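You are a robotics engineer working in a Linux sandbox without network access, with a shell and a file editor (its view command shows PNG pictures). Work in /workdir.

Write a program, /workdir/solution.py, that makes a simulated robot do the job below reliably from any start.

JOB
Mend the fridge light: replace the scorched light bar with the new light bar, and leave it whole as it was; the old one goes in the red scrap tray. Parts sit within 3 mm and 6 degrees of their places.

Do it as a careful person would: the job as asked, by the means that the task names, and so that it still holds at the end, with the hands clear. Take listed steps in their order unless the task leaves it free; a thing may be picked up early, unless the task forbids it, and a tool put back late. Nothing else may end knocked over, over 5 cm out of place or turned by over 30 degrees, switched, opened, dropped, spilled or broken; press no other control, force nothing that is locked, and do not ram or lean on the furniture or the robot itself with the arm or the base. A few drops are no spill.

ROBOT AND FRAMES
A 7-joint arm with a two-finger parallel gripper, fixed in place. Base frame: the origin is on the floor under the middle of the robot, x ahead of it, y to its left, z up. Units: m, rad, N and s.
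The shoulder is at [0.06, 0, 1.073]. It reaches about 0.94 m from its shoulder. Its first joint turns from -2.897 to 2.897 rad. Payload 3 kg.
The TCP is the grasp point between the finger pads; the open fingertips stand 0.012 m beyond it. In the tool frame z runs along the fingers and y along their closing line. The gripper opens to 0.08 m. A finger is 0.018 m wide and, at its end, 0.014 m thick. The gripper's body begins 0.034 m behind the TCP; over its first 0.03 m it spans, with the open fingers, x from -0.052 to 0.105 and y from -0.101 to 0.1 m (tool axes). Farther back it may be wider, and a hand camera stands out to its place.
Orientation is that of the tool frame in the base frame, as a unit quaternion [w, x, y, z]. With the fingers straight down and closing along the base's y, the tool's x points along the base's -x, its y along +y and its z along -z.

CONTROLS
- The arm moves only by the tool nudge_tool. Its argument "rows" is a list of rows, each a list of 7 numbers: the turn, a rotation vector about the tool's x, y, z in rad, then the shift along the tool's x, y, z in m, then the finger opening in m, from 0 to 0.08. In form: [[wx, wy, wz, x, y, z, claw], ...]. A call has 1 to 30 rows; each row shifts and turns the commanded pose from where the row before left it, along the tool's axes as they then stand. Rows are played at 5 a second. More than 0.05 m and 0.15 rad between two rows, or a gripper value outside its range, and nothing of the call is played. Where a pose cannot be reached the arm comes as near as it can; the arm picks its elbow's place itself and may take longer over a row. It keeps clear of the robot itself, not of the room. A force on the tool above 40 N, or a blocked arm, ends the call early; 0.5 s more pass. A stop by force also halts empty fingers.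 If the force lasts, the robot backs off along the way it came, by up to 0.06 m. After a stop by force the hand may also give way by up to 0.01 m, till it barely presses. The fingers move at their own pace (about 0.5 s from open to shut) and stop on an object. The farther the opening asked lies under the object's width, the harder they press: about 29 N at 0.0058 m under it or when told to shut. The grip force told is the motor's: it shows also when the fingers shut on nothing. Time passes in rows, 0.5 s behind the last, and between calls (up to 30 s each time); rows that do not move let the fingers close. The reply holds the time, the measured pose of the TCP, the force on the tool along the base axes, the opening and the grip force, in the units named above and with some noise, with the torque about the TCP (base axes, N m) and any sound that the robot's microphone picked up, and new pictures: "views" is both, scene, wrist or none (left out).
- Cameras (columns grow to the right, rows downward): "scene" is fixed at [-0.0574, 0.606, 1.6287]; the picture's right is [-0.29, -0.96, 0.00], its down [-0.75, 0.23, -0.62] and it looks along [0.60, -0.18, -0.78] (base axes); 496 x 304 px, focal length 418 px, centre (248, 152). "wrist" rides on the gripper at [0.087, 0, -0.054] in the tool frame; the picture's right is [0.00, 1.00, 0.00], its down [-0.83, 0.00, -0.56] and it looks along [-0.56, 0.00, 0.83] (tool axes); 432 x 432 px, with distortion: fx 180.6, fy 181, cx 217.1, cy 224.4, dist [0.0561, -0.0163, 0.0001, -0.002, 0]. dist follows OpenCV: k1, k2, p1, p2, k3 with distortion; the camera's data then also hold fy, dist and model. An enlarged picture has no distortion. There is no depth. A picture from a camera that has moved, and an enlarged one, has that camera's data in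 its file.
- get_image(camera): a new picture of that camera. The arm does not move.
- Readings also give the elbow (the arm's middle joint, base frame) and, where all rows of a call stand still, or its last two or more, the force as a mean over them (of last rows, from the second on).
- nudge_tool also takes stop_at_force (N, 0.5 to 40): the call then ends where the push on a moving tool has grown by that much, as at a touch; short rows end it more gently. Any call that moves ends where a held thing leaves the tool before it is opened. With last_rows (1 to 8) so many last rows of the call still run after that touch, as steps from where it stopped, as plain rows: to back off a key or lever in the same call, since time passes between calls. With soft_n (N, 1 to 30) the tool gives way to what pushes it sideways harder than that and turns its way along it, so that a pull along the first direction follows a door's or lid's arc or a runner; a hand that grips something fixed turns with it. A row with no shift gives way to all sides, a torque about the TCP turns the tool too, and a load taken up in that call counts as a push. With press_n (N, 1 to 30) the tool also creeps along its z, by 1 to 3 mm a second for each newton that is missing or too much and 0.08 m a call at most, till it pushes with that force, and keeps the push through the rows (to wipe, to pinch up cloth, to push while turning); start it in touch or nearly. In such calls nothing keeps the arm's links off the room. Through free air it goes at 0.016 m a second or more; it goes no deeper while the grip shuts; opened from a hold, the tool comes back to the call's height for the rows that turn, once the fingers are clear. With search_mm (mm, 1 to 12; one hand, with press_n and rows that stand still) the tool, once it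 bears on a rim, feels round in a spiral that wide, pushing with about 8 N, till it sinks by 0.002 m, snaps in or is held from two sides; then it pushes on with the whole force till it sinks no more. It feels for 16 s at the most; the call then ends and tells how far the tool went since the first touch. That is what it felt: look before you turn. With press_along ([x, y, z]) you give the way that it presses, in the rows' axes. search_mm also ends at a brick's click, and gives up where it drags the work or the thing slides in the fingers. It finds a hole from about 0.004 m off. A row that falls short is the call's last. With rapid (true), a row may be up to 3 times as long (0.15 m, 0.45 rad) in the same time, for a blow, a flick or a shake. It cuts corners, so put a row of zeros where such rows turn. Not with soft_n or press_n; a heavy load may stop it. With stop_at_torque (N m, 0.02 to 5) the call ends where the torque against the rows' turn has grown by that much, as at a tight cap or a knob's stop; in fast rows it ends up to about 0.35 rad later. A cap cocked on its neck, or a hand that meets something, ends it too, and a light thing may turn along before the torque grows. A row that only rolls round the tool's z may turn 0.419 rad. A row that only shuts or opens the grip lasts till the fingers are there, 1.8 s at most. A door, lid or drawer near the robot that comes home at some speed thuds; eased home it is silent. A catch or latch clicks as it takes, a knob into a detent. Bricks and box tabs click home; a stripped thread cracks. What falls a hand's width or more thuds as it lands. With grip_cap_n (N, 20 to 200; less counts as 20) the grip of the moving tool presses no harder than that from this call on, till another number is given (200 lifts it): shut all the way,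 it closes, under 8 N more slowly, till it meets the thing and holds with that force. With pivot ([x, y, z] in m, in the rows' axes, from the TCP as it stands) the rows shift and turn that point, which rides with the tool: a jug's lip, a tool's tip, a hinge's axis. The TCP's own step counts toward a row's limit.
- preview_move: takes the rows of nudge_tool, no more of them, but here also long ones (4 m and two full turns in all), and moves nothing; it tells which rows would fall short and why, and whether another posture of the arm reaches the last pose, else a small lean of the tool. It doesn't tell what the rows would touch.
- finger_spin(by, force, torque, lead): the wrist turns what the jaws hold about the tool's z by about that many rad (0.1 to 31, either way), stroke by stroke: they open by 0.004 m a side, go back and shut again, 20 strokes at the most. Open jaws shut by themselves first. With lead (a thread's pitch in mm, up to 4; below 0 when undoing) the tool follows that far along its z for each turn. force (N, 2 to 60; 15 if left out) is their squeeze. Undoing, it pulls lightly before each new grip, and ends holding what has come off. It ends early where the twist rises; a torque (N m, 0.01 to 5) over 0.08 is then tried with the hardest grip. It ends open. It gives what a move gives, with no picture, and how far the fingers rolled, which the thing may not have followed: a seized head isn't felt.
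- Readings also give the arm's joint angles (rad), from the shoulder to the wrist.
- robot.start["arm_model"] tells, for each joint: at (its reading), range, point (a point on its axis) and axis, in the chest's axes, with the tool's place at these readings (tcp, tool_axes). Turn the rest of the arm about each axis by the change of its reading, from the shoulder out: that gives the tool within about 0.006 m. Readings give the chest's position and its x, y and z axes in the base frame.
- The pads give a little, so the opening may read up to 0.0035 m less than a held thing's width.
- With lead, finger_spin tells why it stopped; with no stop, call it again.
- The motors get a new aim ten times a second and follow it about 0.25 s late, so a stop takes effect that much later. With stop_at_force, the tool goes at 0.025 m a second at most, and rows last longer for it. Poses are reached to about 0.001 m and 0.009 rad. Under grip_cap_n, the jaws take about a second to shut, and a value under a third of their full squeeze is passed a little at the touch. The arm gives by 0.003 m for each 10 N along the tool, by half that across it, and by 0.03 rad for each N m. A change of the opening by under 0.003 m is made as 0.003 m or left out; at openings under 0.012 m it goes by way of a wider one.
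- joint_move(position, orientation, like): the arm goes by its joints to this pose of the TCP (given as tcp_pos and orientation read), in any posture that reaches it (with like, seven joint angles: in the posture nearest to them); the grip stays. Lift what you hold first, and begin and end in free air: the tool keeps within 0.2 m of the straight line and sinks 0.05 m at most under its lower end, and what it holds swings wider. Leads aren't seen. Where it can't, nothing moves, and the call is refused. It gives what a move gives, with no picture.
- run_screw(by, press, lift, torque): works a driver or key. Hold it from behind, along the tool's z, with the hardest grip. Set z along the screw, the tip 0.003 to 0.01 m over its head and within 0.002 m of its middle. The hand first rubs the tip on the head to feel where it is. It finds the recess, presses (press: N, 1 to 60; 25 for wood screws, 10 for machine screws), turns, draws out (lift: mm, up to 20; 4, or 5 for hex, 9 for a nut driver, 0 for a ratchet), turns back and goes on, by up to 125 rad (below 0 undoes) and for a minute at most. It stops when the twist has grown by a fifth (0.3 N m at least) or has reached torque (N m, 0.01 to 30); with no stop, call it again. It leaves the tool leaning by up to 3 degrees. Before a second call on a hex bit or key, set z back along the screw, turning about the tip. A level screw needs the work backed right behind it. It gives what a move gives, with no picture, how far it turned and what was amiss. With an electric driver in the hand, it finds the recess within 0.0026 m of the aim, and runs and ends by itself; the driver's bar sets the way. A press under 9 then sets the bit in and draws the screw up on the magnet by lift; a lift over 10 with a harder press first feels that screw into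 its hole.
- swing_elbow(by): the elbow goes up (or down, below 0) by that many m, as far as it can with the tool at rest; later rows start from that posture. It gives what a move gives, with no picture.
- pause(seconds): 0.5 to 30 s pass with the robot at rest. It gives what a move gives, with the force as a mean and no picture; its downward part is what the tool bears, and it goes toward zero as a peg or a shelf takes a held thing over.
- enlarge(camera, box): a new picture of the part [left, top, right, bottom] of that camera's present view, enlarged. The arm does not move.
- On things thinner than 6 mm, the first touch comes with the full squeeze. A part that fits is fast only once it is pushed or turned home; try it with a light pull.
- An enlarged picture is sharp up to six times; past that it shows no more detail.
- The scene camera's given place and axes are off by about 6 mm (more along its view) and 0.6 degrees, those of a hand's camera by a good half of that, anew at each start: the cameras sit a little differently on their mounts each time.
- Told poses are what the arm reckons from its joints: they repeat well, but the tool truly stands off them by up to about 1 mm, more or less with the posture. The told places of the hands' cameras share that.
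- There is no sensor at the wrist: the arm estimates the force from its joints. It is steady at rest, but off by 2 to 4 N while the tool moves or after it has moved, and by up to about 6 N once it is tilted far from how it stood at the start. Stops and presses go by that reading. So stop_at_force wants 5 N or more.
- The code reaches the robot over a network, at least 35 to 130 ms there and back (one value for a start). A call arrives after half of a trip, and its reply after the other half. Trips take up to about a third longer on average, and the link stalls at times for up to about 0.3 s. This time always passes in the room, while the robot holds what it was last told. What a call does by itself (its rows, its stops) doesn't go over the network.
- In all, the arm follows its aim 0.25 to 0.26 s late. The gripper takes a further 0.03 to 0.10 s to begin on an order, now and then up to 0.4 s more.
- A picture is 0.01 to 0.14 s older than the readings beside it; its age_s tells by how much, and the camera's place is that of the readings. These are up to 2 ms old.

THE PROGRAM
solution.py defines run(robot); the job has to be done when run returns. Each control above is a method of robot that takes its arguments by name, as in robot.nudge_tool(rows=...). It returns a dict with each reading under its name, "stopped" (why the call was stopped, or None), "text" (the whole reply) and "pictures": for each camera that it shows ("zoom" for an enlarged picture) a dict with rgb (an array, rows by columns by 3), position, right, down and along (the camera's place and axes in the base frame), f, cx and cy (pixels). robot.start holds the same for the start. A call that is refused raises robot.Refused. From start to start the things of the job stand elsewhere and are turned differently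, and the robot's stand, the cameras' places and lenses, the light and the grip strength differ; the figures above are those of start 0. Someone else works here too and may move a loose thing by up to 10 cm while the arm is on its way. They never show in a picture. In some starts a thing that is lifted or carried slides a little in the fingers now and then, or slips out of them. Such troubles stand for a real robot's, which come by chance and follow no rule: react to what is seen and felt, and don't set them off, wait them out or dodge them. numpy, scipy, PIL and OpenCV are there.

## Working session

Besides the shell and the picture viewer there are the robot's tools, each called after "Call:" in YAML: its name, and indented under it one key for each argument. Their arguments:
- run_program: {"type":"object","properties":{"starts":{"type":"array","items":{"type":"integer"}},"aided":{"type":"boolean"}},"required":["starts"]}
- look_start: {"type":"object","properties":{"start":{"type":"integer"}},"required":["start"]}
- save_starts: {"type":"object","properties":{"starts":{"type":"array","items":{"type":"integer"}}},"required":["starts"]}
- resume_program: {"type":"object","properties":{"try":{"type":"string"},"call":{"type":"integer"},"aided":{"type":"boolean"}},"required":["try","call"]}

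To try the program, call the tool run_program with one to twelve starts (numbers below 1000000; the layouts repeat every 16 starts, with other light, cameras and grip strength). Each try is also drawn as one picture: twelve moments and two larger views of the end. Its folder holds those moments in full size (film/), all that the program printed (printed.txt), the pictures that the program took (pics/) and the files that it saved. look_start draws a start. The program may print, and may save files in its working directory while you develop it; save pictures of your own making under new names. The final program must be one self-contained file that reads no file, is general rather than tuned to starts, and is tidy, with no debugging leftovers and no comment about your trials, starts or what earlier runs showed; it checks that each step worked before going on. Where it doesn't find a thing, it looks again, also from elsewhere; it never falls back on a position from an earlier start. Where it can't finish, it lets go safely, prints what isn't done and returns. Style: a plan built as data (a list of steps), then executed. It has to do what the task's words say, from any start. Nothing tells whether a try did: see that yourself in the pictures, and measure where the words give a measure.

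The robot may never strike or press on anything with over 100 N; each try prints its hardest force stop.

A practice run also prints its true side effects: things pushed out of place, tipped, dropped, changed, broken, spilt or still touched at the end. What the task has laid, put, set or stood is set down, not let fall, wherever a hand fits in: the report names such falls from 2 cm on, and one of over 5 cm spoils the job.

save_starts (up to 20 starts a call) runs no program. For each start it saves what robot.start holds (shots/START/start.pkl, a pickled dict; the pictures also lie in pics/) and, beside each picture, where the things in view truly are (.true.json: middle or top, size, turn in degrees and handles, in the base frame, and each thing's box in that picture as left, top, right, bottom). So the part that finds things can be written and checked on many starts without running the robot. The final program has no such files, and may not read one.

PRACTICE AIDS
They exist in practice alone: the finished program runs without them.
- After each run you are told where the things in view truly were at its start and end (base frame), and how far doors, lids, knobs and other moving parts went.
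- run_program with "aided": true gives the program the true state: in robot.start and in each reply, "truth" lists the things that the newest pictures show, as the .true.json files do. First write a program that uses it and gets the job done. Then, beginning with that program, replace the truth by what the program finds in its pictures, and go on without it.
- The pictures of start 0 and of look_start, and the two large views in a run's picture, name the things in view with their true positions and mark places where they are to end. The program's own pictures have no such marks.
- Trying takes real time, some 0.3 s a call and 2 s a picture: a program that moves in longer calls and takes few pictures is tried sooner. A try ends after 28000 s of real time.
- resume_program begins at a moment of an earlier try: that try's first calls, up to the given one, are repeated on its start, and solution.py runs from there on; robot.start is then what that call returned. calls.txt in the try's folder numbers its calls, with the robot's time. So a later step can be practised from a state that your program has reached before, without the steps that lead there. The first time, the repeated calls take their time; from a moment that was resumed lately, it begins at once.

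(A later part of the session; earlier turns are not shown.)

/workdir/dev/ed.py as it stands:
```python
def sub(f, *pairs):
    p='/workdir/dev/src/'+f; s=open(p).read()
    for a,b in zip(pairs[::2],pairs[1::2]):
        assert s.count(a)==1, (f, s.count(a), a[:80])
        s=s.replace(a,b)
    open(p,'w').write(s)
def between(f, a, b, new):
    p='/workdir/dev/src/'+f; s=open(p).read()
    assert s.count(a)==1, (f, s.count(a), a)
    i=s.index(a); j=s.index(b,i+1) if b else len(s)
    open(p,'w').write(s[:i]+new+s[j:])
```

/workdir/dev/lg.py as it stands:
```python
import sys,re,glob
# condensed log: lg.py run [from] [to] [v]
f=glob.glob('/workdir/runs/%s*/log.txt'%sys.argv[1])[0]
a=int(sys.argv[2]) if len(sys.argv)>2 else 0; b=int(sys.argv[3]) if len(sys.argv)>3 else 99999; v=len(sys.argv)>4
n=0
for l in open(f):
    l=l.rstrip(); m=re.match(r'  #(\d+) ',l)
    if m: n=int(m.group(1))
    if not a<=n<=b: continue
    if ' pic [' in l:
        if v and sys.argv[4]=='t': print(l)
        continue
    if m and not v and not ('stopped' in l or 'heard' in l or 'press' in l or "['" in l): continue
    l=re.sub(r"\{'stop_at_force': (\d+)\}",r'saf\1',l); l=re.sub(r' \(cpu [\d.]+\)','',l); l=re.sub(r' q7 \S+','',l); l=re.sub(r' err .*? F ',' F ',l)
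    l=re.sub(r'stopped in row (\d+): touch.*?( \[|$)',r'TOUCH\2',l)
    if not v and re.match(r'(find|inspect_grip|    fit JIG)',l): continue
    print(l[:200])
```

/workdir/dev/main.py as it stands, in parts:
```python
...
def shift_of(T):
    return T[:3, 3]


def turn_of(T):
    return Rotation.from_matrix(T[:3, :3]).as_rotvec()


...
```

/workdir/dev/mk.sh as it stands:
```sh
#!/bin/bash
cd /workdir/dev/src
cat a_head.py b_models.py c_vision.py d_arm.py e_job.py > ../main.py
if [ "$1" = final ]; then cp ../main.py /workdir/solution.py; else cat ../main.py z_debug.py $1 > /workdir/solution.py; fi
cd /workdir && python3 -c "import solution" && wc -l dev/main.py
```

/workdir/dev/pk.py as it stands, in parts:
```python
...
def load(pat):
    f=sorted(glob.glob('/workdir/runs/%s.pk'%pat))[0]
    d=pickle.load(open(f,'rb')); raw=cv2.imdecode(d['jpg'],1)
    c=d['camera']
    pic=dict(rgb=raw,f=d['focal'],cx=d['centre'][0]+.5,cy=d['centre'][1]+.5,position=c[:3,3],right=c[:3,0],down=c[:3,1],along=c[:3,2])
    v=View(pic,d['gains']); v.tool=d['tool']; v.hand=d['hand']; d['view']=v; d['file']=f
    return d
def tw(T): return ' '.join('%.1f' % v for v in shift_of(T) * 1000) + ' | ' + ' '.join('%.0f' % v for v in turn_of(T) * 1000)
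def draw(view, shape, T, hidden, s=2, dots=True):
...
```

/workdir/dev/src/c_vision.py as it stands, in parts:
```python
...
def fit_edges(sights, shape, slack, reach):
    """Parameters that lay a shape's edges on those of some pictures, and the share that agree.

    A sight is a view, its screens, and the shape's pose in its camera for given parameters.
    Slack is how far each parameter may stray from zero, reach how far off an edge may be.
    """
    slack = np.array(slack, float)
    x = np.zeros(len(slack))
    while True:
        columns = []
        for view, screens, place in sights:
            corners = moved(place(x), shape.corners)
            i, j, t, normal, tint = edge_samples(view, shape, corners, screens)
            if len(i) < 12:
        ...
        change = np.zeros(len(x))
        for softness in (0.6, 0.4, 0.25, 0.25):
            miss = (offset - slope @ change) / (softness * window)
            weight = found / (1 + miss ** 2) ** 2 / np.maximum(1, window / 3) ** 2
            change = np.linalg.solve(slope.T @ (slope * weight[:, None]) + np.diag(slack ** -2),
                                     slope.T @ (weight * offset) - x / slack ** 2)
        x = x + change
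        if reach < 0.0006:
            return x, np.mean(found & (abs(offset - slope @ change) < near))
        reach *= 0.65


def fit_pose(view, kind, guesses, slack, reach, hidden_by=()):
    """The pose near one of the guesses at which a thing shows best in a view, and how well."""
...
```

```bash
cd /workdir && cat > dev/ev.py <<'E'
import sys,re,glob
# show the log around the first k setbacks of a run:  ev.py run [k] [before] [skip]
f=glob.glob('/workdir/runs/%s/log.txt'%sys.argv[1])[0]; K=int(sys.argv[2]) if len(sys.argv)>2 else 2; B=int(sys.argv[3]) if len(sys.argv)>3 else 12; S=int(sys.argv[4]) if len(sys.argv)>4 else 0
L=[]
for l in open(f):
    l=l.rstrip()
    if ' pic [' in l or re.match(r'(find|inspect_grip)',l): continue
    l=re.sub(r"\{'stop_at_force': (\d+)\}",r'saf',l); l=re.sub(r' \(cpu [\d.]+\)','',l); l=re.sub(r' q7 \S+','',l); l=re.sub(r' err .*? F ',' F ',l); l=re.sub(r' t[\d.]+ n',' n',l)
    l=re.sub(r'stopped in row (\d+): the force on the tool changed.*?( \[|$)',r'TOUCH\2',l); L.append(l[:170])
idx=[i for i,l in enumerate(L) if l.startswith('!!')][S:S+K]; show=sorted({j for i in idx for j in range(max(0,i-B),i+1)})
for a,j in zip([-1]+show,show):
    if j-a>1: print('...')
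    print(L[j])
E
python3 dev/ev.py 012_start25 4 11; echo; python3 dev/ev.py 012_start18 3 14
```

```text
...
  #113 n11 saf at 128.0 -129.3 17.2 | -2 -1 -1555  F [-0.8, -0.3, 1.7] w38.3/38 g0
  #114 n5  at 128.1 -129.2 17.3 | -2 -1 -1555  F [-0.8, -0.3, 1.7] w23.2/0 g39
  #115 n4  at 128.0 -129.3 69.4 | -2 -1 -1557  F [0.1, -1.9, -2.1] w23.2/0 g39
   grip 0.0 0.8 17.1 | -0 -2 -0
fit
  #116 n14  at -0.1 1.0 94.8 | 6 -4 -5  F [-0.9, -2.2, 0.5] w23.2/0 g39
    fit NEW_BAR sup 0.96  at -0.3 0.8 78.1 | 7 2 -5  moved 0.4 0.0 0.0 | -0 2 0
   grip -0.4 0.8 17.1 | 0 -3 -0
  #118 n1  at -0.2 1.1 85.3 | -1 -9 4  F [-0.9, 0.1, 1.2] w23.2/0 g39
  #119 n8 saf at 0.3 0.9 79.5 | -1 -9 2  F [-1.5, -0.9, 2.8] w23.2/0 g39 TOUCH
  #120 n2  at -0.8 1.3 95.1 | -1 -7 4  F [-1.2, 0.0, -0.8] w23.2/0 g39
!! Setback the new bar does not go into its seat
fit
  #121 n1  at -0.8 1.3 95.0 | -1 -9 4  F [-1.2, -0.2, -0.7] w23.2/0 g39
    fit NEW_BAR sup 0.97  at -0.5 0.6 78.1 | -1 -2 3  moved -0.0 0.0 0.0 | -0 0 0
   grip -0.4 0.7 17.1 | 0 -4 -0
  #123 n1  at -0.2 0.2 85.1 | -1 -9 4  F [-0.8, 1.3, 1.2] w23.2/0 g40
  #124 n8 saf at 0.3 0.2 63.0 | 2 1 -0  F [0.6, 0.8, -0.8] w23.2/0 g39 TOUCH
  #125 n4  at -0.5 0.4 95.2 | -1 2 -0  F [-0.7, -0.3, -0.4] w23.2/0 g39
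!! Setback the new bar does not go into its seat
...
  #169 n11 saf at 187.1 -124.7 14.5 | -2 -1 -1  F [0.2, 1.2, 1.6] w36.0/36 g0
  #170 n5  at 187.3 -124.8 15.1 | -0 0 -1  F [0.8, 0.7, 1.6] w15.1/0 g39
  #171 n4  at 187.0 -124.3 66.7 | -2 -1 -1  F [-0.4, -0.4, -0.3] w15.1/0 g39
   grip 0.6 0.8 14.5 | -0 0 0
fit
  #172 n7  at 57.2 0.4 92.0 | -0 0 -1  F [-1.9, -0.4, 1.5] w15.1/0 g39
    fit CLIP sup 0.98  at 56.9 0.0 77.5 | 1 3 -1  moved 0.9 -0.0 -0.2 | 0 0 -0
   grip -0.3 0.8 14.7 | -0 0 -0
  #174 n1  at 55.5 0.7 82.7 | -2 -1 -1  F [-1.9, -0.9, 2.4] w15.1/0 g39
  #175 n2 saf at 55.8 -0.0 77.7 | -2 -1 -1  F [-1.3, -1.4, 2.0] w15.1/0 g39 TOUCH
  #176 n2  at 55.9 0.1 92.4 | -2 -1 -1  F [-0.7, 0.1, 0.2] w15.1/0 g38
!! Setback the first clip does not go into its seat
fit
  #177 n1  at 55.9 0.0 92.2 | -2 -1 -1  F [-0.7, 0.1, 0.3] w15.1/0 g39
    fit CLIP sup 0.98  at 56.1 -0.1 77.9 | -0 3 -1  moved 0.1 -0.0 0.0 | 0 0 -0
   grip -0.4 0.8 14.7 | -0 -0 -0
  #179 n1  at 55.7 0.8 82.9 | -0 0 -1  F [0.2, 1.1, 1.3] w15.1/0 g39
  #180 n3 saf at 55.9 0.5 78.2 | -4 0 -1  F [-1.6, -2.5, 3.4] w15.1/0 g39 TOUCH
  #181 n2  at 55.6 0.7 92.7 | -2 -1 -1  F [-1.5, -1.0, -0.6] w15.1/0 g39
!! Setback the first clip does not go into its seat

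...
    fit NEW_BAR sup 0.97  at 208.7 87.3 0.8 | 1 -1 1551  moved -2.1 -0.7 0.5 | -0 -0 4
pick new bar
  #112 n1  at 208.8 87.5 71.3 | 3 -1 1546  F [-0.3, 0.9, -1.6] w38.4/38 g0
  #113 n11 saf at 208.6 87.7 17.4 | 2 1 1557  F [-0.1, 1.0, -1.2] w38.4/38 g0
  #114 n5  at 208.6 87.7 17.6 | 2 1 1557  F [-0.1, 0.7, 0.1] w23.4/0 g35
  #115 n4  at 208.7 87.2 68.9 | 2 1 1557  F [-0.1, 0.2, -4.0] w23.4/0 g34
   grip 0.4 -0.2 16.8 | 0 1 0
fit
  #116 n14  at 0.6 0.6 94.4 | 2 -4 8  F [0.7, 0.6, -2.3] w23.4/0 g34
    fit NEW_BAR sup 0.82  at 1.2 0.7 78.4 | 0 -8 10  moved 0.6 -0.0 0.8 | 0 -5 -0
   grip -0.2 -0.2 16.0 | -0 6 0
  #118 n1  at -0.4 -0.7 84.2 | -2 6 -0  F [0.2, 0.7, -2.3] w23.4/0 g34
  #119 n8 saf at -0.3 0.1 81.5 | -2 6 -0  F [-0.6, 1.3, -0.8] w23.4/0 g34 TOUCH
  #120 n2  at -0.5 -0.5 93.8 | -1 8 2  F [0.0, -0.4, -1.7] w23.4/0 g34
!! Setback the new bar does not go into its seat
...
  #143 n1  at 0.8 0.1 125.3 | -0 -4 -3  F [-0.8, 0.7, -2.3] w54.0/54 g0
    fit JIG sup 1.00  at -0.3 -0.5 0.0 | 0 -0 -0  moved -0.3 -0.5 0.0 | 0 -0 -0
    fit REFLECTOR sup 0.79  at 0.6 -0.1 46.0 | -0 0 2  moved 0.3 -0.6 0.0 | -0 0 2
move second clip seat
  #145 n9  at -200.0 -99.8 67.3 | 2 -4 -2  F [-0.6, -0.4, -1.3] w35.9/36 g0
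    fit CLIP sup 1.00  at -198.8 -100.3 0.3 | -0 0 0  moved 0.4 -0.3 -0.1 | -0 0 0
pick second clip
  #147 n1  at -199.0 -100.8 66.9 | -0 -4 -2  F [0.6, -0.2, -1.7] w35.9/36 g0
  #148 n11 saf at -198.2 -100.3 15.9 | -0 -4 -2  F [-0.8, 1.0, -1.7] w35.9/36 g0
  #149 n5  at -198.7 -100.1 16.2 | 0 4 -2  F [0.7, 0.5, 1.0] w15.0/0 g34
  #150 n4  at -198.7 -100.8 66.9 | -1 2 0  F [-0.7, -0.4, -0.6] w15.0/0 g34
   grip 0.2 -0.2 15.9 | -0 4 0
fit
  #151 n7  at -125.0 -48.8 94.6 | -4 5 0  F [-1.3, 0.1, -1.4] w0.0/0 g26 stopped in row 5: the held thing left the tool; the commande
!! Setback the arm was stopped on its way
fit
  #152 n2  at -67.5 -8.5 94.5 | -3 3 0  F [-0.1, 0.0, -1.1] w0.0/0 g27
  #153 n2  at -67.4 -8.5 94.4 | -3 3 0  F [-0.1, 0.3, -1.1] w35.9/36 g0
!! Setback the second clip is not in the hand
```

```bash
cd /workdir && python3 dev/ev.py 012_start23 3 14 2; grep -h "left the tool" runs/012_start18/calls.txt runs/012_start18/printed.txt | head; tail -3 runs/012_start18/calls.txt | cut -c1-200; grep -n "pic" runs/012_start18/log.txt | tail -14 | grep -o "#[0-9]* pic\|('push clip', \[0.0[^)]*)" | tr '\n' ' '
```

```text
...
move cover seat
  #197 n7  at -0.2 -137.2 84.6 | 1 -2 4  F [3.0, 0.4, 2.1] w74.2/74 g0
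    fit COVER sup 0.54  at 0.2 -142.2 0.2 | 0 1 -4  moved -0.0 -4.9 -0.2 | 0 -0 -7
pick cover
  #199 n1  at 0.6 -141.8 84.0 | 1 -2 -4  F [4.0, 1.0, 0.7] w74.2/74 g0
  #200 n11 saf at 0.3 -141.5 32.9 | 2 1 -4  F [0.7, 1.0, 3.3] w74.2/74 g0
  #201 n5  at 0.2 -141.5 32.9 | 2 1 -4  F [2.1, -0.1, 4.3] w50.5/0 g34
  #202 n4  at 0.9 -141.8 83.9 | 2 1 -4  F [0.7, 0.7, -1.1] w50.5/0 g34
   grip -0.0 0.1 32.7 | 0 -1 -0
fit
  #203 n6  at -0.2 0.7 110.7 | 2 1 -6  F [0.8, 0.4, -0.5] w50.5/0 g34
    fit COVER sup 0.52  at -0.1 1.3 78.2 | 6 -3 -5  moved -0.0 -0.0 0.2 | 0 -4 -0
   grip 0.2 0.1 32.5 | -0 3 0
  #205 n2  at -0.9 2.2 96.3 | -5 17 4  F [2.2, 1.5, -0.3] w50.5/0 g34 stopped in row 2: the force on the tool passed its limit at
!! Setback the arm was stopped on its way
fit
  #206 n1  at 0.3 1.9 112.1 | -1 19 4  F [1.6, 0.5, -1.3] w50.5/0 g34
    fit COVER sup 0.07  at -0.7 2.6 78.2 | 2 29 3  moved -0.0 -0.0 -1.3 | 0 13 -0
   grip 0.2 0.1 32.5 | -0 3 0
  #208 n2  at -0.8 1.4 76.8 | 2 1 2  F [2.6, 1.7, 6.3] w50.5/0 g33
  #209 n2 saf at -0.7 1.2 75.3 | -1 2 2  F [1.7, 0.4, 0.8] w50.5/0 g34 stopped in row 2: the force on the tool passed its limit at
  #210 n4  at -0.3 0.2 110.8 | -1 2 2  F [2.8, 1.2, -0.7] w50.5/0 g34
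!! Setback the cover does not go into its seat
fit
  #211 n1  at -0.2 0.1 110.5 | -1 2 2  F [2.8, 1.2, -0.7] w50.5/0 g33
    fit COVER sup 0.07  at -1.8 0.9 78.2 | 3 4 2  moved -1.2 0.0 0.2 | -0 6 0
   grip 0.2 0.1 32.5 | -0 3 0
  #213 n2  at 0.6 0.4 75.4 | 0 4 2  F [1.8, 0.6, 2.7] w50.5/0 g34
  #214 n2 saf at 0.8 0.8 75.3 | 0 4 2  F [2.2, 0.8, 1.2] w50.5/0 g33 TOUCH
  #215 n4  at 0.8 0.4 110.2 | -1 2 2  F [2.5, 1.1, 0.4] w50.5/0 g34
!! Setback the cover does not go into its seat
186 247.9 s enlarge
187 248.0 s enlarge
188 250.2 s nudge_tool
#171 pic #173 pic ('push clip', [0.098, 0.715, 0.748], 105.0, 87) #174 pic ('push clip', [0.098, 0.715, 0.748], 105.0, 87) #175 pic #176 pic #178 pic ('push clip', [0.098, 0.715, 0.748], 105.0, 87) #179 pic ('push clip', [0.098, 0.715, 0.748], 105.0, 87) #180 pic #181 pic #182 pic ('push clip', [0.098, 0.715, 0.748], 105.0, 87) #184 pic #185 pic #186 pic #187 pic 
```

View /workdir/runs/012_start23/film.png

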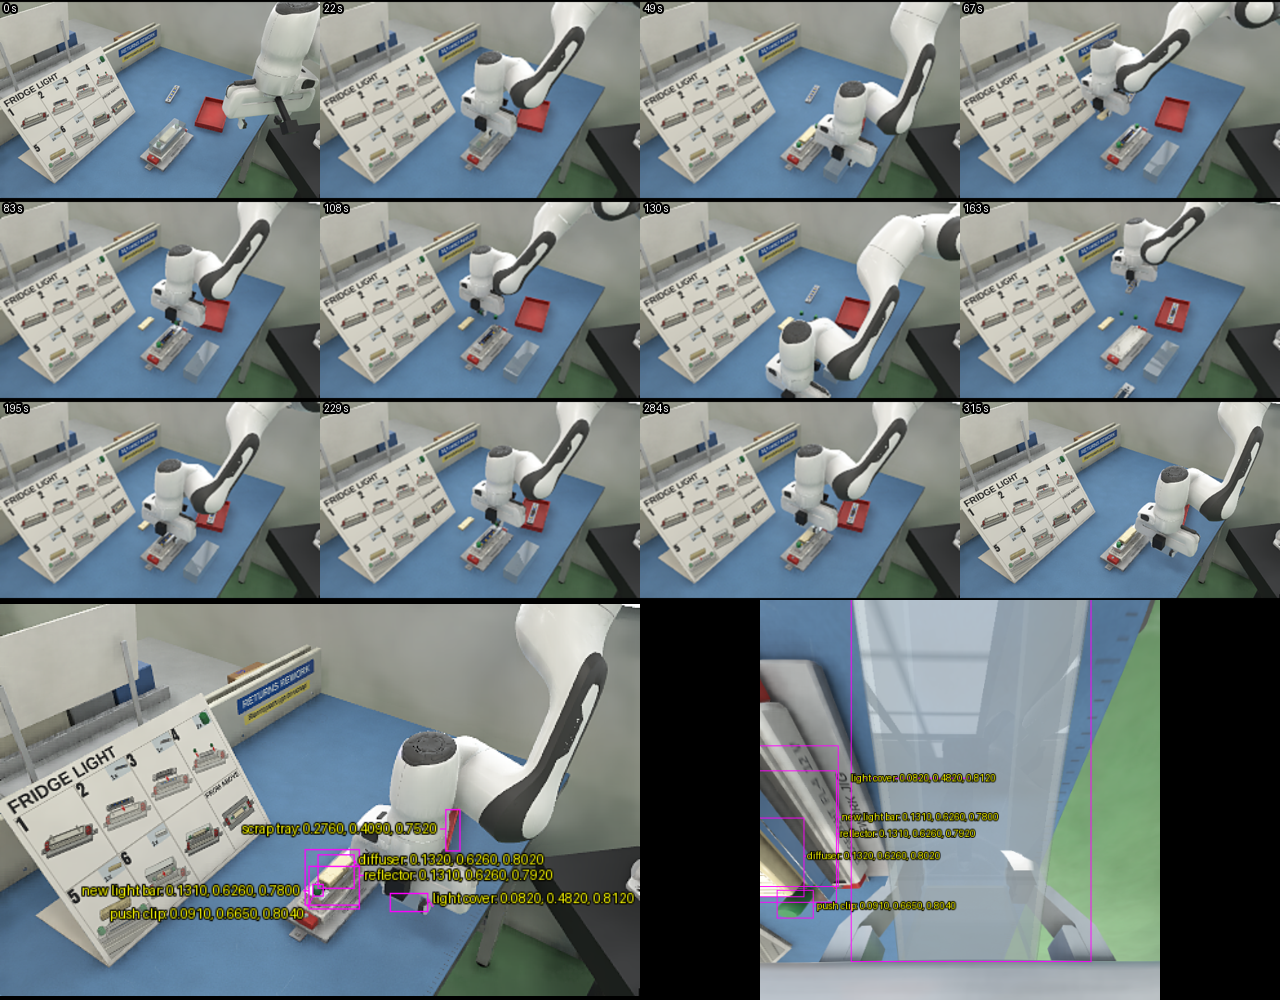

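```bash
cd /workdir && grep -o "#[0-9]* pic\|('light cover', [^)]*)" runs/012_start23/log.txt | tr '\n' ' ' | grep -o "#[0-9]* pic ('light cover[^)]*)" | awk '{k=$5$6$7$8; if(k!=p)print; p=k}' | head; python3 dev/lg.py 012_start25 5 68 v | grep -v "^lay\|^insp\|^find\|sup 1.00  at -\?[0-9][0-9][0-9]" | cut -c1-135 | awk 'NR<26 || (NR>58)'
```

```text
#2 pic ('light cover', [0.131, 0.626, 0.795], -45.0, 0)
#26 pic ('light cover', [0.034, 0.528, 0.813], -45.0, 0)
#32 pic ('light cover', [0.034, 0.529, 0.761], -45.0, 0)
#198 pic ('light cover', [0.073, 0.483, 0.761], -45.0, 0)
#204 pic ('light cover', [0.174, 0.584, 0.839], -45.0, 0)
#207 pic ('light cover', [0.175, 0.587, 0.837], -45.0, 20)
#212 pic ('light cover', [0.174, 0.584, 0.839], -45.0, 19)
#217 pic ('light cover', [0.177, 0.582, 0.838], -45.0, 20)
#222 pic ('light cover', [0.176, 0.581, 0.838], -46.0, 20)
#227 pic ('light cover', [0.176, 0.581, 0.839], -45.0, 20)
  #5 t13.0 n19  at -0.5 -0.0 125.3 | 3 -1 -1501  F [-0.3, 0.0, 0.4] w80.0/80 g0
  #7 t18.5 n24  at -2.6 -39.6 124.8 | 5 -5 1500  F [-0.1, 0.4, 0.1] w80.0/80 g0
  #9 t21.6 n12  at -0.6 -0.0 124.7 | 1 -2 -4  F [0.0, -0.2, 0.7] w80.0/80 g0
  #11 t23.4 n6 saf6 at -0.6 -0.1 96.4 | 1 -2 -4  F [0.4, -0.5, 1.8] w20.6/20 g0
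  #12 t24.8 n12 saf6 at -0.5 0.1 95.4 | 1 -2 -4  F [0.3, -0.7, 2.2] w20.6/20 g0 stopped in row 4: the force on the tool changed by as m
  #13 t26.0 n1  at -0.4 0.3 124.9 | -3 -3 -4  F [0.8, -0.4, 0.8] w79.8/80 g0
   correction -0.4 0.8 -7.9 | -6 -2 -1 jig 308.5 731.9 740.5 | 0 0 -783
hunt
  #14 t31.1 n21  at 134.1 -113.7 360.0 | 132 195 -1222  F [-0.8, 0.2, -0.1] w79.8/80 g0
    matches white [[0.909, 0.361, 0.946, -0.94], [0.333, 0.491, 0.761, 0.71], [0.285, 0.251, 1.101, -0.99], [0.237, 0.476, 0.801, -0.84
    fit LEAFLET sup 0.90  at -107.3 188.6 -0.0 | -0 0 -161  moved 6.1 0.5 -0.0 | -0 0 -4
    matches red [[0.808, 0.543, 0.555, 2.1], [0.338, 0.543, 0.555, 1.5], [0.319, 0.543, 0.555, 2.7], [0.212, 0.553, 0.597, 0.6]]
    matches white [[0.327, 0.308, 0.552, 0.8], [0.184, 0.25, 0.815, 1.0], [0.154, 0.345, 0.662, 2.8], [0.149, 0.355, 0.692, 0.2]]
    fit NEW_BAR sup 0.96  at 127.3 -128.4 0.0 | 1 0 1586  moved -0.5 -1.1 0.0 | 0 -0 3
move cover bench
  #18 t40.8 n21  at -0.1 -0.0 124.2 | -4 0 3  F [0.4, 0.7, 0.0] w79.8/80 g0
    fit JIG sup 0.99  at -0.2 -0.3 -0.0 | 0 -0 -2  moved -0.2 -0.3 -0.0 | 0 -0 -2
    fit COVER sup 1.00  at -1.0 -0.1 34.0 | 0 0 3  moved -1.1 -0.4 0.0 | 0 0 1
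pick cover
  #20 t42.2 n1  at -1.3 0.2 95.5 | -3 1 5  F [-0.1, -0.3, 0.0] w73.7/74 g0
  #21 t44.0 n6 saf6 at -0.9 0.0 65.9 | -3 1 5  F [-0.5, -0.3, 2.1] w73.7/74 g0
  #22 t45.8 n5  at -0.9 0.2 66.0 | -4 0 3  F [-0.6, -0.8, 2.3] w50.2/0 g38
  #23 t47.5 n6  at -0.9 0.3 82.1 | -6 -0 5  F [-0.4, -0.8, 0.1] w50.2/0 g39  ['heard: pop']
  #24 t48.5 n2  at -1.3 -0.4 109.3 | -6 -0 5  F [-0.3, 0.2, 0.5] w50.5/0 g39
   grip 0.1 -0.0 32.0 | 0 0 0
  #50 t84.2 n4  at 55.9 -0.2 101.1 | -3 1 0  F [0.1, 0.7, 0.7] w36.2/36 g0
  #51 t86.2 n7 saf6 at 55.6 0.3 71.1 | -3 1 0  F [0.8, 0.3, 1.6] w36.2/36 g0
  #52 t88.0 n5  at 55.6 0.1 71.3 | -3 1 0  F [0.5, -0.1, 2.1] w15.1/0 g39
  #53 t89.7 n6  at 55.6 -0.2 88.0 | 1 3 0  F [-0.7, 0.5, -0.6] w15.1/0 g39  ['heard: pop']
  #54 t90.5 n1  at 55.4 -0.2 93.5 | -1 2 0  F [-0.4, 0.4, 0.2] w15.1/0 g39
   grip -0.4 0.8 15.3 | 0 1 0
  #55 t92.8 n7  at 187.3 -124.0 67.4 | 1 3 0  F [-0.7, -0.3, 0.6] w15.1/0 g39
    fit CLIP sup 0.98  at 187.1 -124.3 52.8 | 3 3 0  moved 0.1 0.0 0.6 | -0 0 -0
   grip -0.5 0.8 14.7 | 0 1 0
  #57 t95.5 n10 saf6 at 186.8 -124.1 19.3 | 1 3 0  F [-0.7, -0.4, 0.9] w15.1/0 g39
  #58 t97.1 n7 saf6 at 186.9 -123.6 14.9 | 1 3 0  F [-0.2, -0.2, 1.1] w15.1/0 g39 stopped in row 5: the force on the tool changed by as
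  #59 t98.2 n2  at 186.8 -123.7 14.9 | 1 3 0  F [-0.2, -0.1, 0.4] w36.0/36 g0
  #60 t99.4 n3  at 186.7 -123.5 54.9 | 1 3 0  F [-0.8, -0.1, -0.3] w36.0/36 g0
  #61 t100.3 n1  at 187.1 -124.4 67.1 | 1 3 0  F [-0.9, -1.1, -1.4] w36.0/36 g0
move second clip bench
  #63 t102.8 n9  at -0.1 -0.2 126.2 | -4 0 0  F [-0.3, -1.0, 1.3] w79.8/80 g0
    fit JIG sup 0.97  at -0.4 -0.5 -0.0 | 0 0 1  moved -0.4 -0.5 -0.0 | 0 0 1
    fit CLIP sup 1.00  at -56.4 -0.2 56.0 | 0 -0 1  moved -0.7 -0.8 0.0 | 0 -0 0
pick second clip
  #65 t104.5 n4  at -56.6 -0.0 101.2 | -0 0 -0  F [-1.0, -0.5, 1.8] w36.0/36 g0
  #66 t106.5 n7 saf6 at -56.1 0.0 71.3 | 2 1 -0  F [0.3, -0.4, 2.6] w36.0/36 g0
  #67 t108.2 n5  at -56.1 0.7 71.5 | 4 2 -2  F [1.0, 1.8, 2.1] w15.1/0 g39
  #68 t110.0 n6  at -56.3 -0.2 87.3 | 2 1 -2  F [-1.9, -0.1, -0.9] w15.1/0 g39  ['heard: pop']
```

```bash
cd /workdir && python3 dev/lg.py 012_start25 150 226 v | grep "saf\|JIG\|grip \|press" | cut -c1-105; grep -h "#1[5-6][0-9] pic" runs/012_start25/log.txt | tail -2 | cut -c1-400
```

```text
  #153 t223.3 n11 saf6 at -214.6 -148.6 16.1 | -2 -1 -1  F [0.5, -0.6, 2.1] w36.0/36 g0
   grip -0.5 0.8 15.3 | 0 -1 -0
   grip -0.7 0.8 15.6 | 0 -1 -0
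  #159 t230.7 n3 saf6 at -56.9 0.9 75.0 | -2 -1 -1  F [-1.9, -0.3, 2.4] w15.1/0 g40
  #160 t232.2 n6 saf6 at -56.7 0.7 73.4 | -2 -1 -1  F [-1.8, -0.2, 3.1] w15.1/0 g39 stopped in row 4: the
  #161 t234.0 n6 {'press_n': 28} at -56.8 0.3 72.1 | -1 2 -1  F [-6.2, -15.6, 27.7] w15.1/0 g39  ['heard:
    fit JIG sup 0.96  at -0.5 0.6 0.0 | 0 -0 -0  moved -0.5 0.6 0.0 | 0 -0 -0
  #169 t246.0 n11 saf6 at 187.1 -124.7 14.5 | -2 -1 -1  F [0.2, 1.2, 1.6] w36.0/36 g0
   grip 0.6 0.8 14.5 | -0 0 0
   grip -0.3 0.8 14.7 | -0 0 -0
  #175 t253.4 n2 saf6 at 55.8 -0.0 77.7 | -2 -1 -1  F [-1.3, -1.4, 2.0] w15.1/0 g39 stopped in row 2: the
   grip -0.4 0.8 14.7 | -0 -0 -0
  #180 t257.5 n3 saf6 at 55.9 0.5 78.2 | -4 0 -1  F [-1.6, -2.5, 3.4] w15.1/0 g39 stopped in row 3: the f
   grip -0.4 0.8 14.7 | -0 -0 -0
  #185 t261.4 n2 saf6 at 55.9 0.1 77.8 | -2 -1 -1  F [-0.7, -1.2, 2.2] w15.1/0 g40 stopped in row 2: the 
   grip -0.4 0.8 14.7 | -0 -0 -0
  #190 t265.3 n2 saf6 at 54.5 1.2 79.2 | -2 -1 -1  F [0.1, -1.2, 1.3] w15.1/0 g39 stopped in row 2: the f
   grip -0.4 0.8 14.7 | -0 -0 -0
  #195 t269.3 n2 saf6 at 55.4 3.1 79.3 | -2 -1 -1  F [0.2, -0.2, 2.5] w15.1/0 g39 stopped in row 2: the f
   grip -0.4 0.8 14.7 | -0 -0 -0
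  #200 t273.4 n3 saf6 at 56.0 -0.1 76.9 | -2 -1 -1  F [0.5, -1.2, -0.3] w15.1/0 g40 stopped in row 3: the
   grip -0.4 0.8 14.7 | -0 -0 -0
  #205 t277.3 n2 saf6 at 55.5 1.7 79.3 | 7 5 -1  F [-1.2, -0.8, 1.9] w15.1/0 g39 stopped in row 2: the fo
   grip -0.4 0.8 14.7 | -0 -0 -0
  #210 t281.4 n3 saf6 at 55.7 1.6 79.2 | -2 -1 -1  F [-0.3, -0.1, 1.9] w15.1/0 g39 stopped in row 3: the 
   grip -0.4 0.8 14.7 | -0 -0 -0
  #215 t285.4 n3 saf6 at 56.0 0.5 77.8 | -2 -1 -1  F [0.5, -1.0, 2.3] w15.1/0 g39 stopped in row 3: the f
   grip -0.4 0.8 14.7 | -0 -0 -0
  #220 t289.2 n2 saf6 at 55.2 0.2 78.7 | 6 0 5  F [1.0, -1.1, 2.6] w15.1/0 g39 stopped in row 2: the forc
   grip -0.2 0.8 14.9 | -0 -0 -0
  #224 t295.2 n10 saf6 at 187.7 -124.0 19.2 | -0 0 5  F [-0.8, -0.5, 2.2] w15.1/0 g40
  #225 t296.8 n7 saf6 at 187.6 -124.1 15.1 | -0 0 5  F [-0.2, -0.7, 2.0] w15.1/0 g39 stopped in row 5: th
  #165 pic [105, 73, 327, 295] ('new light bar', [0.308, 0.733, 0.78], -45.0, 0) ('reflector', [0.308, 0.733, 0.792], -45.0, 0) ('diffuser', [0.424, 0.53, 0.746], -44.0, 0) ('push clip', [0.268, 0.772, 0.804], -44.0, 0) ('push clip', [0.353, 0.512, 0.747], -46.0, 0) ('light cover', [0.202, 0.645, 0.761], -45.0, 0) ('scrap tray', [0.543, 0.554, 0.752], 119.0, 0)
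  #167 pic [182, 196, 254, 268] ('new light bar', [0.308, 0.733, 0.78], -45.0, 0) ('reflector', [0.308, 0.733, 0.792], -45.0, 0) ('diffuser', [0.424, 0.53, 0.746], -44.0, 0) ('push clip', [0.268, 0.772, 0.804], -44.0, 0) ('push clip', [0.353, 0.512, 0.747], -46.0, 0) ('light cover', [0.202, 0.645, 0.761], -45.0, 0) ('scrap tray', [0.543, 0.554, 0.752], 119.0, 0)
```

```bash
cd /workdir && PYTHONPATH=dev python3 - <<'E'
from ed import *
sub('c_vision.py','''            return x, np.mean(found & (abs(offset - slope @ change) < near))
''','''            agree, say = found & (abs(offset - slope @ change) < near), slope ** 2 + 1e-9
            return x, (agree @ say / say.sum(0)).min()
''','''    """Parameters that lay a shape's edges on those of some pictures, and the share that agree.

    A sight is a view, its screens, and the shape's pose in its camera for given parameters.
    Slack is how far each parameter may stray from zero, reach how far off an edge may be.
''','''    """Parameters that lay a shape's edges on those of some pictures, and their support.

    A sight is a view, its screens, and the shape's pose in its camera for given parameters.
    Slack is how far each parameter may stray from zero, reach how far off an edge may be.
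    Support is the share of the edges that agree, for the parameter that is least borne out.
''')
E
dev/mk.sh; cat > dev/t2.py <<'E'
import sys; sys.path.insert(0,'dev')
from pk import *
import collections
R=collections.defaultdict(list)
for f in sorted(glob.glob('runs/012*/fit/*.pk')):
    if 'LEAF' in f or f.endswith('_JIG.pk') and 'COVERED' not in f: continue
    d=load(f[5:-3]); sl=d['slack']; m='G' if sl[4]==.05 or (d['name']=='CLIP' and sl[0]==.003) else 'S' if sl[2]==2e-5 else 'L%.0f'%(d['reach']*1e3)
    T,s=fit_pose(d['view'],getattr(M,d['name']),d['T'],sl,0.0007,d['hidden'])
    R[d['name'],m].append((s,d['sup'],f[14:16]+f[20:25]))
    e=inv(d['guess'])@d['T']
    if m=='G' and (norm(shift_of(e))>.0016 or norm(turn_of(e))>.012): print('slide?',f[9:-3],'%.2f %.2f'%(d['sup'],s),tw(e))
for k,v in sorted(R.items()): v.sort(); print(k,len(v),'med %.2f'%v[len(v)//2][0],' '.join('%.2f/%.2f:%s'%x for x in v[:4]))
E
python3 dev/t2.py
```

```text
1078 dev/main.py
slide? start20/fit/026_8_COVER 0.99 0.98 2.3 0.4 0.7 | 0 3 0
slide? start22/fit/117_32_NEW_BAR 0.64 0.43 -2.7 0.0 -2.0 | -0 27 0
slide? start22/fit/122_33_NEW_BAR 0.81 0.65 1.1 0.0 1.2 | -0 11 0
slide? start23/fit/071_20_CLIP 0.91 0.58 1.4 -0.0 0.8 | 0 -0 -0
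slide? start23/fit/207_55_COVER 0.07 0.00 -0.0 -0.0 -1.3 | 0 13 -0
slide? start24/fit/071_20_CLIP 0.96 0.80 2.1 0.0 0.9 | -0 0 0
slide? start25/fit/026_8_COVER 0.99 0.96 2.1 -0.8 0.4 | 0 -0 -0
('CLIP', 'G') 44 med 0.92 0.58/0.91:23/071_ 0.80/0.96:24/071_ 0.87/0.91:26/183_ 0.87/0.91:20/177_
('CLIP', 'L12') 20 med 0.00 0.00/0.00:18/159_ 0.00/0.00:18/160_ 0.00/0.00:18/164_ 0.00/0.00:18/165_
('CLIP', 'L6') 32 med 1.00 0.00/0.00:18/155_ 1.00/1.00:23/146_ 1.00/1.00:23/162_ 1.00/1.00:24/077_
('CLIP', 'S') 29 med 1.00 0.89/0.94:22/181_ 0.93/0.94:27/049_ 1.00/1.00:20/169_ 1.00/1.00:23/160_
('COVER', 'G') 24 med 0.88 0.00/0.52:23/204_ 0.00/0.06:23/252_ 0.00/0.06:23/247_ 0.00/0.07:23/237_
('COVER', 'L6') 14 med 1.00 0.00/0.54:23/198_ 0.59/0.85:24/032_ 1.00/1.00:20/202_ 1.00/1.00:23/032_
('COVER', 'S') 13 med 1.00 0.76/1.00:20/019_ 1.00/1.00:26/222_ 1.00/1.00:18/019_ 1.00/1.00:22/019_
('COVERED_JIG', 'L12') 8 med 0.82 0.66/0.78:23/003_ 0.78/0.87:27/003_ 0.80/0.94:18/003_ 0.81/0.93:26/003_
('DIFFUSER', 'G') 14 med 0.88 0.64/0.86:25/041_ 0.76/0.88:26/199_ 0.77/0.89:23/189_ 0.77/0.90:22/189_
('DIFFUSER', 'L6') 14 med 1.00 0.97/0.99:27/047_ 0.98/0.99:24/047_ 0.98/0.99:23/183_ 0.98/1.00:26/047_
('DIFFUSER', 'S') 14 med 1.00 0.91/0.97:20/034_ 0.94/0.97:23/196_ 0.94/0.98:24/034_ 0.96/0.98:26/206_
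('NEW_BAR', 'G') 16 med 0.86 0.43/0.51:20/117_ 0.43/0.64:22/117_ 0.65/0.81:22/122_ 0.66/0.87:22/127_
('NEW_BAR', 'L12') 9 med 0.98 0.75/0.83:26/114_ 0.84/0.88:18/017_ 0.90/0.96:25/017_ 0.95/0.97:26/017_
('NEW_BAR', 'L6') 13 med 0.77 0.00/0.00:26/111_ 0.66/0.94:27/111_ 0.67/0.95:24/111_ 0.68/0.96:22/111_
('NEW_BAR', 'S') 8 med 1.00 0.93/0.99:25/134_ 0.95/0.99:22/134_ 1.00/1.00:27/124_ 1.00/1.00:18/129_
('REFLECTOR', 'G') 16 med 0.71 0.58/0.71:27/086_ 0.67/0.75:25/086_ 0.67/0.81:26/086_ 0.68/0.71:18/086_
('REFLECTOR', 'L6') 16 med 0.54 0.48/0.82:27/092_ 0.48/0.86:23/131_ 0.49/0.86:20/140_ 0.49/0.83:24/126_
('REFLECTOR', 'S') 16 med 0.62 0.43/0.82:20/153_ 0.47/0.76:20/079_ 0.52/0.59:27/079_ 0.56/0.61:25/149_
('SCORCHED_BAR', 'G') 8 med 0.91 0.81/0.87:24/103_ 0.81/0.84:23/103_ 0.89/0.90:18/103_ 0.90/0.90:27/103_
('SCORCHED_BAR', 'L6') 8 med 0.80 0.55/0.86:24/109_ 0.62/0.87:22/109_ 0.67/0.87:27/109_ 0.75/0.89:26/109_
('SCORCHED_BAR', 'S') 8 med 0.76 0.73/0.77:26/094_ 0.74/0.79:18/094_ 0.75/0.78:20/094_ 0.75/0.80:22/094_
('TRAY', 'L12') 8 med 1.00 0.73/0.88:18/016_ 0.87/0.95:23/016_ 1.00/1.00:24/016_ 1.00/1.00:22/016_
('TRAY', 'L6') 8 med 1.00 0.95/0.99:26/101_ 0.96/0.99:24/101_ 0.98/0.99:23/101_ 0.98/0.99:18/101_
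```

```bash
cd /workdir && python3 - <<'E'
import sys; sys.path.insert(0,'dev')
from pk import *
ims=[]
for p in ['27/fit/092_*','20/fit/153_*REFL*','27/fit/086_*','27/fit/111_*','22/fit/117_*','20/fit/117_*','23/fit/071_*','24/fit/032*']:
    d=load('012_start'+p); k=getattr(M,d['name'])
    im=draw(d['view'],k.shape,d['T'],d['hidden'],2); ims.append(im[:,190:674])
cv2.imwrite('pics/m1.png',np.vstack([np.hstack(ims[:4]),np.hstack(ims[4:])]))
E
python3 dev/lg.py 012_start22 110 135 v | grep -v "^insp\|^fit" | cut -c1-110
```

```text
  #110 t164.5 n10  at 291.6 212.0 70.4 | 121 11 279  F [0.7, -1.3, 1.3] w38.4/38 g0
    fit NEW_BAR sup 0.96  at 292.4 209.8 0.4 | 2 -0 -2861  moved -0.1 2.4 0.4 | -0 1 0
pick new bar
  #112 t165.7 n1  at 292.5 209.9 70.6 | 121 11 279  F [0.9, -0.8, -0.2] w38.4/38 g0
  #113 t168.5 n11 saf6 at 292.6 209.3 18.4 | 116 20 279  F [0.1, 0.6, 1.2] w38.4/38 g0
  #114 t171.1 n5  at 292.6 209.3 18.9 | 116 20 279  F [0.0, 0.2, 3.6] w23.2/0 g36
  #115 t172.5 n4  at 292.8 209.4 69.1 | 116 20 279  F [-0.5, -1.4, -0.2] w23.2/0 g36
   grip 0.1 -0.3 18.4 | -0 5 0
  #116 t175.3 n11  at 0.8 -0.3 96.3 | 1 3 -1  F [0.8, 0.2, -0.1] w23.2/0 g36
    fit NEW_BAR sup 0.64  at -2.3 -0.5 76.0 | -1 25 1  moved -2.7 0.0 -2.0 | -0 27 0
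   grip 2.3 -0.3 20.5 | 0 -22 -0
  #118 t176.7 n1  at 2.3 -0.1 88.2 | -1 -20 4  F [-1.2, -0.7, 0.1] w23.2/0 g35
  #119 t178.0 n8 saf6 at 1.9 -0.6 82.3 | -1 -20 4  F [-0.2, -0.7, 1.3] w23.2/0 g36 stopped in row 4: the force
  #120 t179.0 n2  at 2.0 -1.1 98.5 | -1 -20 2  F [-0.7, -0.9, 1.4] w23.2/0 g36
!! Setback the new bar does not go into its seat
  #121 t179.8 n1  at 2.8 -0.3 99.1 | -1 -20 2  F [-0.7, -0.8, 1.3] w23.2/0 g36
    fit NEW_BAR sup 0.81  at 1.9 -0.1 79.7 | -1 12 1  moved 1.1 0.0 1.2 | -0 11 0
   grip 1.0 -0.3 19.3 | 0 -33 -0
  #123 t181.0 n1  at 1.2 0.2 87.1 | 0 -32 4  F [-0.6, -1.1, 0.2] w23.2/0 g36
  #124 t183.0 n8 saf6 at 0.2 -0.3 68.2 | 1 -30 -1  F [0.2, 0.4, 0.2] w23.2/0 g36 stopped in row 7: the force o
  #125 t184.2 n3  at 1.2 -0.6 98.7 | -0 -30 -1  F [-1.0, -0.9, 0.0] w23.2/0 g36
!! Setback the new bar does not go into its seat
  #126 t185.0 n1  at 1.1 -0.1 98.4 | 1 -30 -1  F [-0.8, -1.2, 0.1] w23.2/0 g36
    fit NEW_BAR sup 0.87  at 0.5 0.0 78.8 | -0 8 -2  moved 0.2 0.0 0.3 | -0 6 0
   grip 0.7 -0.3 19.1 | 0 -39 -0
  #128 t186.2 n1  at 1.4 -0.6 88.0 | 2 -42 -1  F [-0.4, -0.5, 0.6] w23.2/0 g36
  #129 t188.4 n8 saf6 at 0.5 -0.4 57.5 | 4 -37 -1  F [-0.1, 2.0, 0.9] w23.2/0 g36
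  #130 t190.3 n6 saf6 at 0.5 -0.1 52.9 | 4 -37 -1  F [-1.7, 0.7, 0.2] w23.2/0 g36 stopped in row 6: the force 
  #131 t191.4 n2  at 1.5 -0.2 52.7 | -0 -41 -1  F [0.2, 0.6, -0.3] w38.1/38 g0
  #132 t192.7 n3  at 2.0 -0.1 92.3 | -0 -41 -1  F [0.3, -1.1, 0.4] w38.1/38 g0
  #133 t193.4 n1  at 0.8 -0.6 125.3 | 0 4 -1  F [-0.3, -1.0, -0.3] w38.1/38 g0
    fit JIG sup 0.99  at -0.5 0.1 0.0 | -0 -0 0  moved -0.5 0.1 0.0 | -0 -0 0
    fit NEW_BAR sup 0.99  at 0.5 0.4 34.0 | -0 0 2  moved -0.0 0.5 0.0 | -0 0 2
move reflector seat
find reflector
  #135 t196.1 n9  at -200.3 -98.8 66.1 | 2 1 -3  F [1.3, -0.2, 0.6] w54.2/54 g0
```

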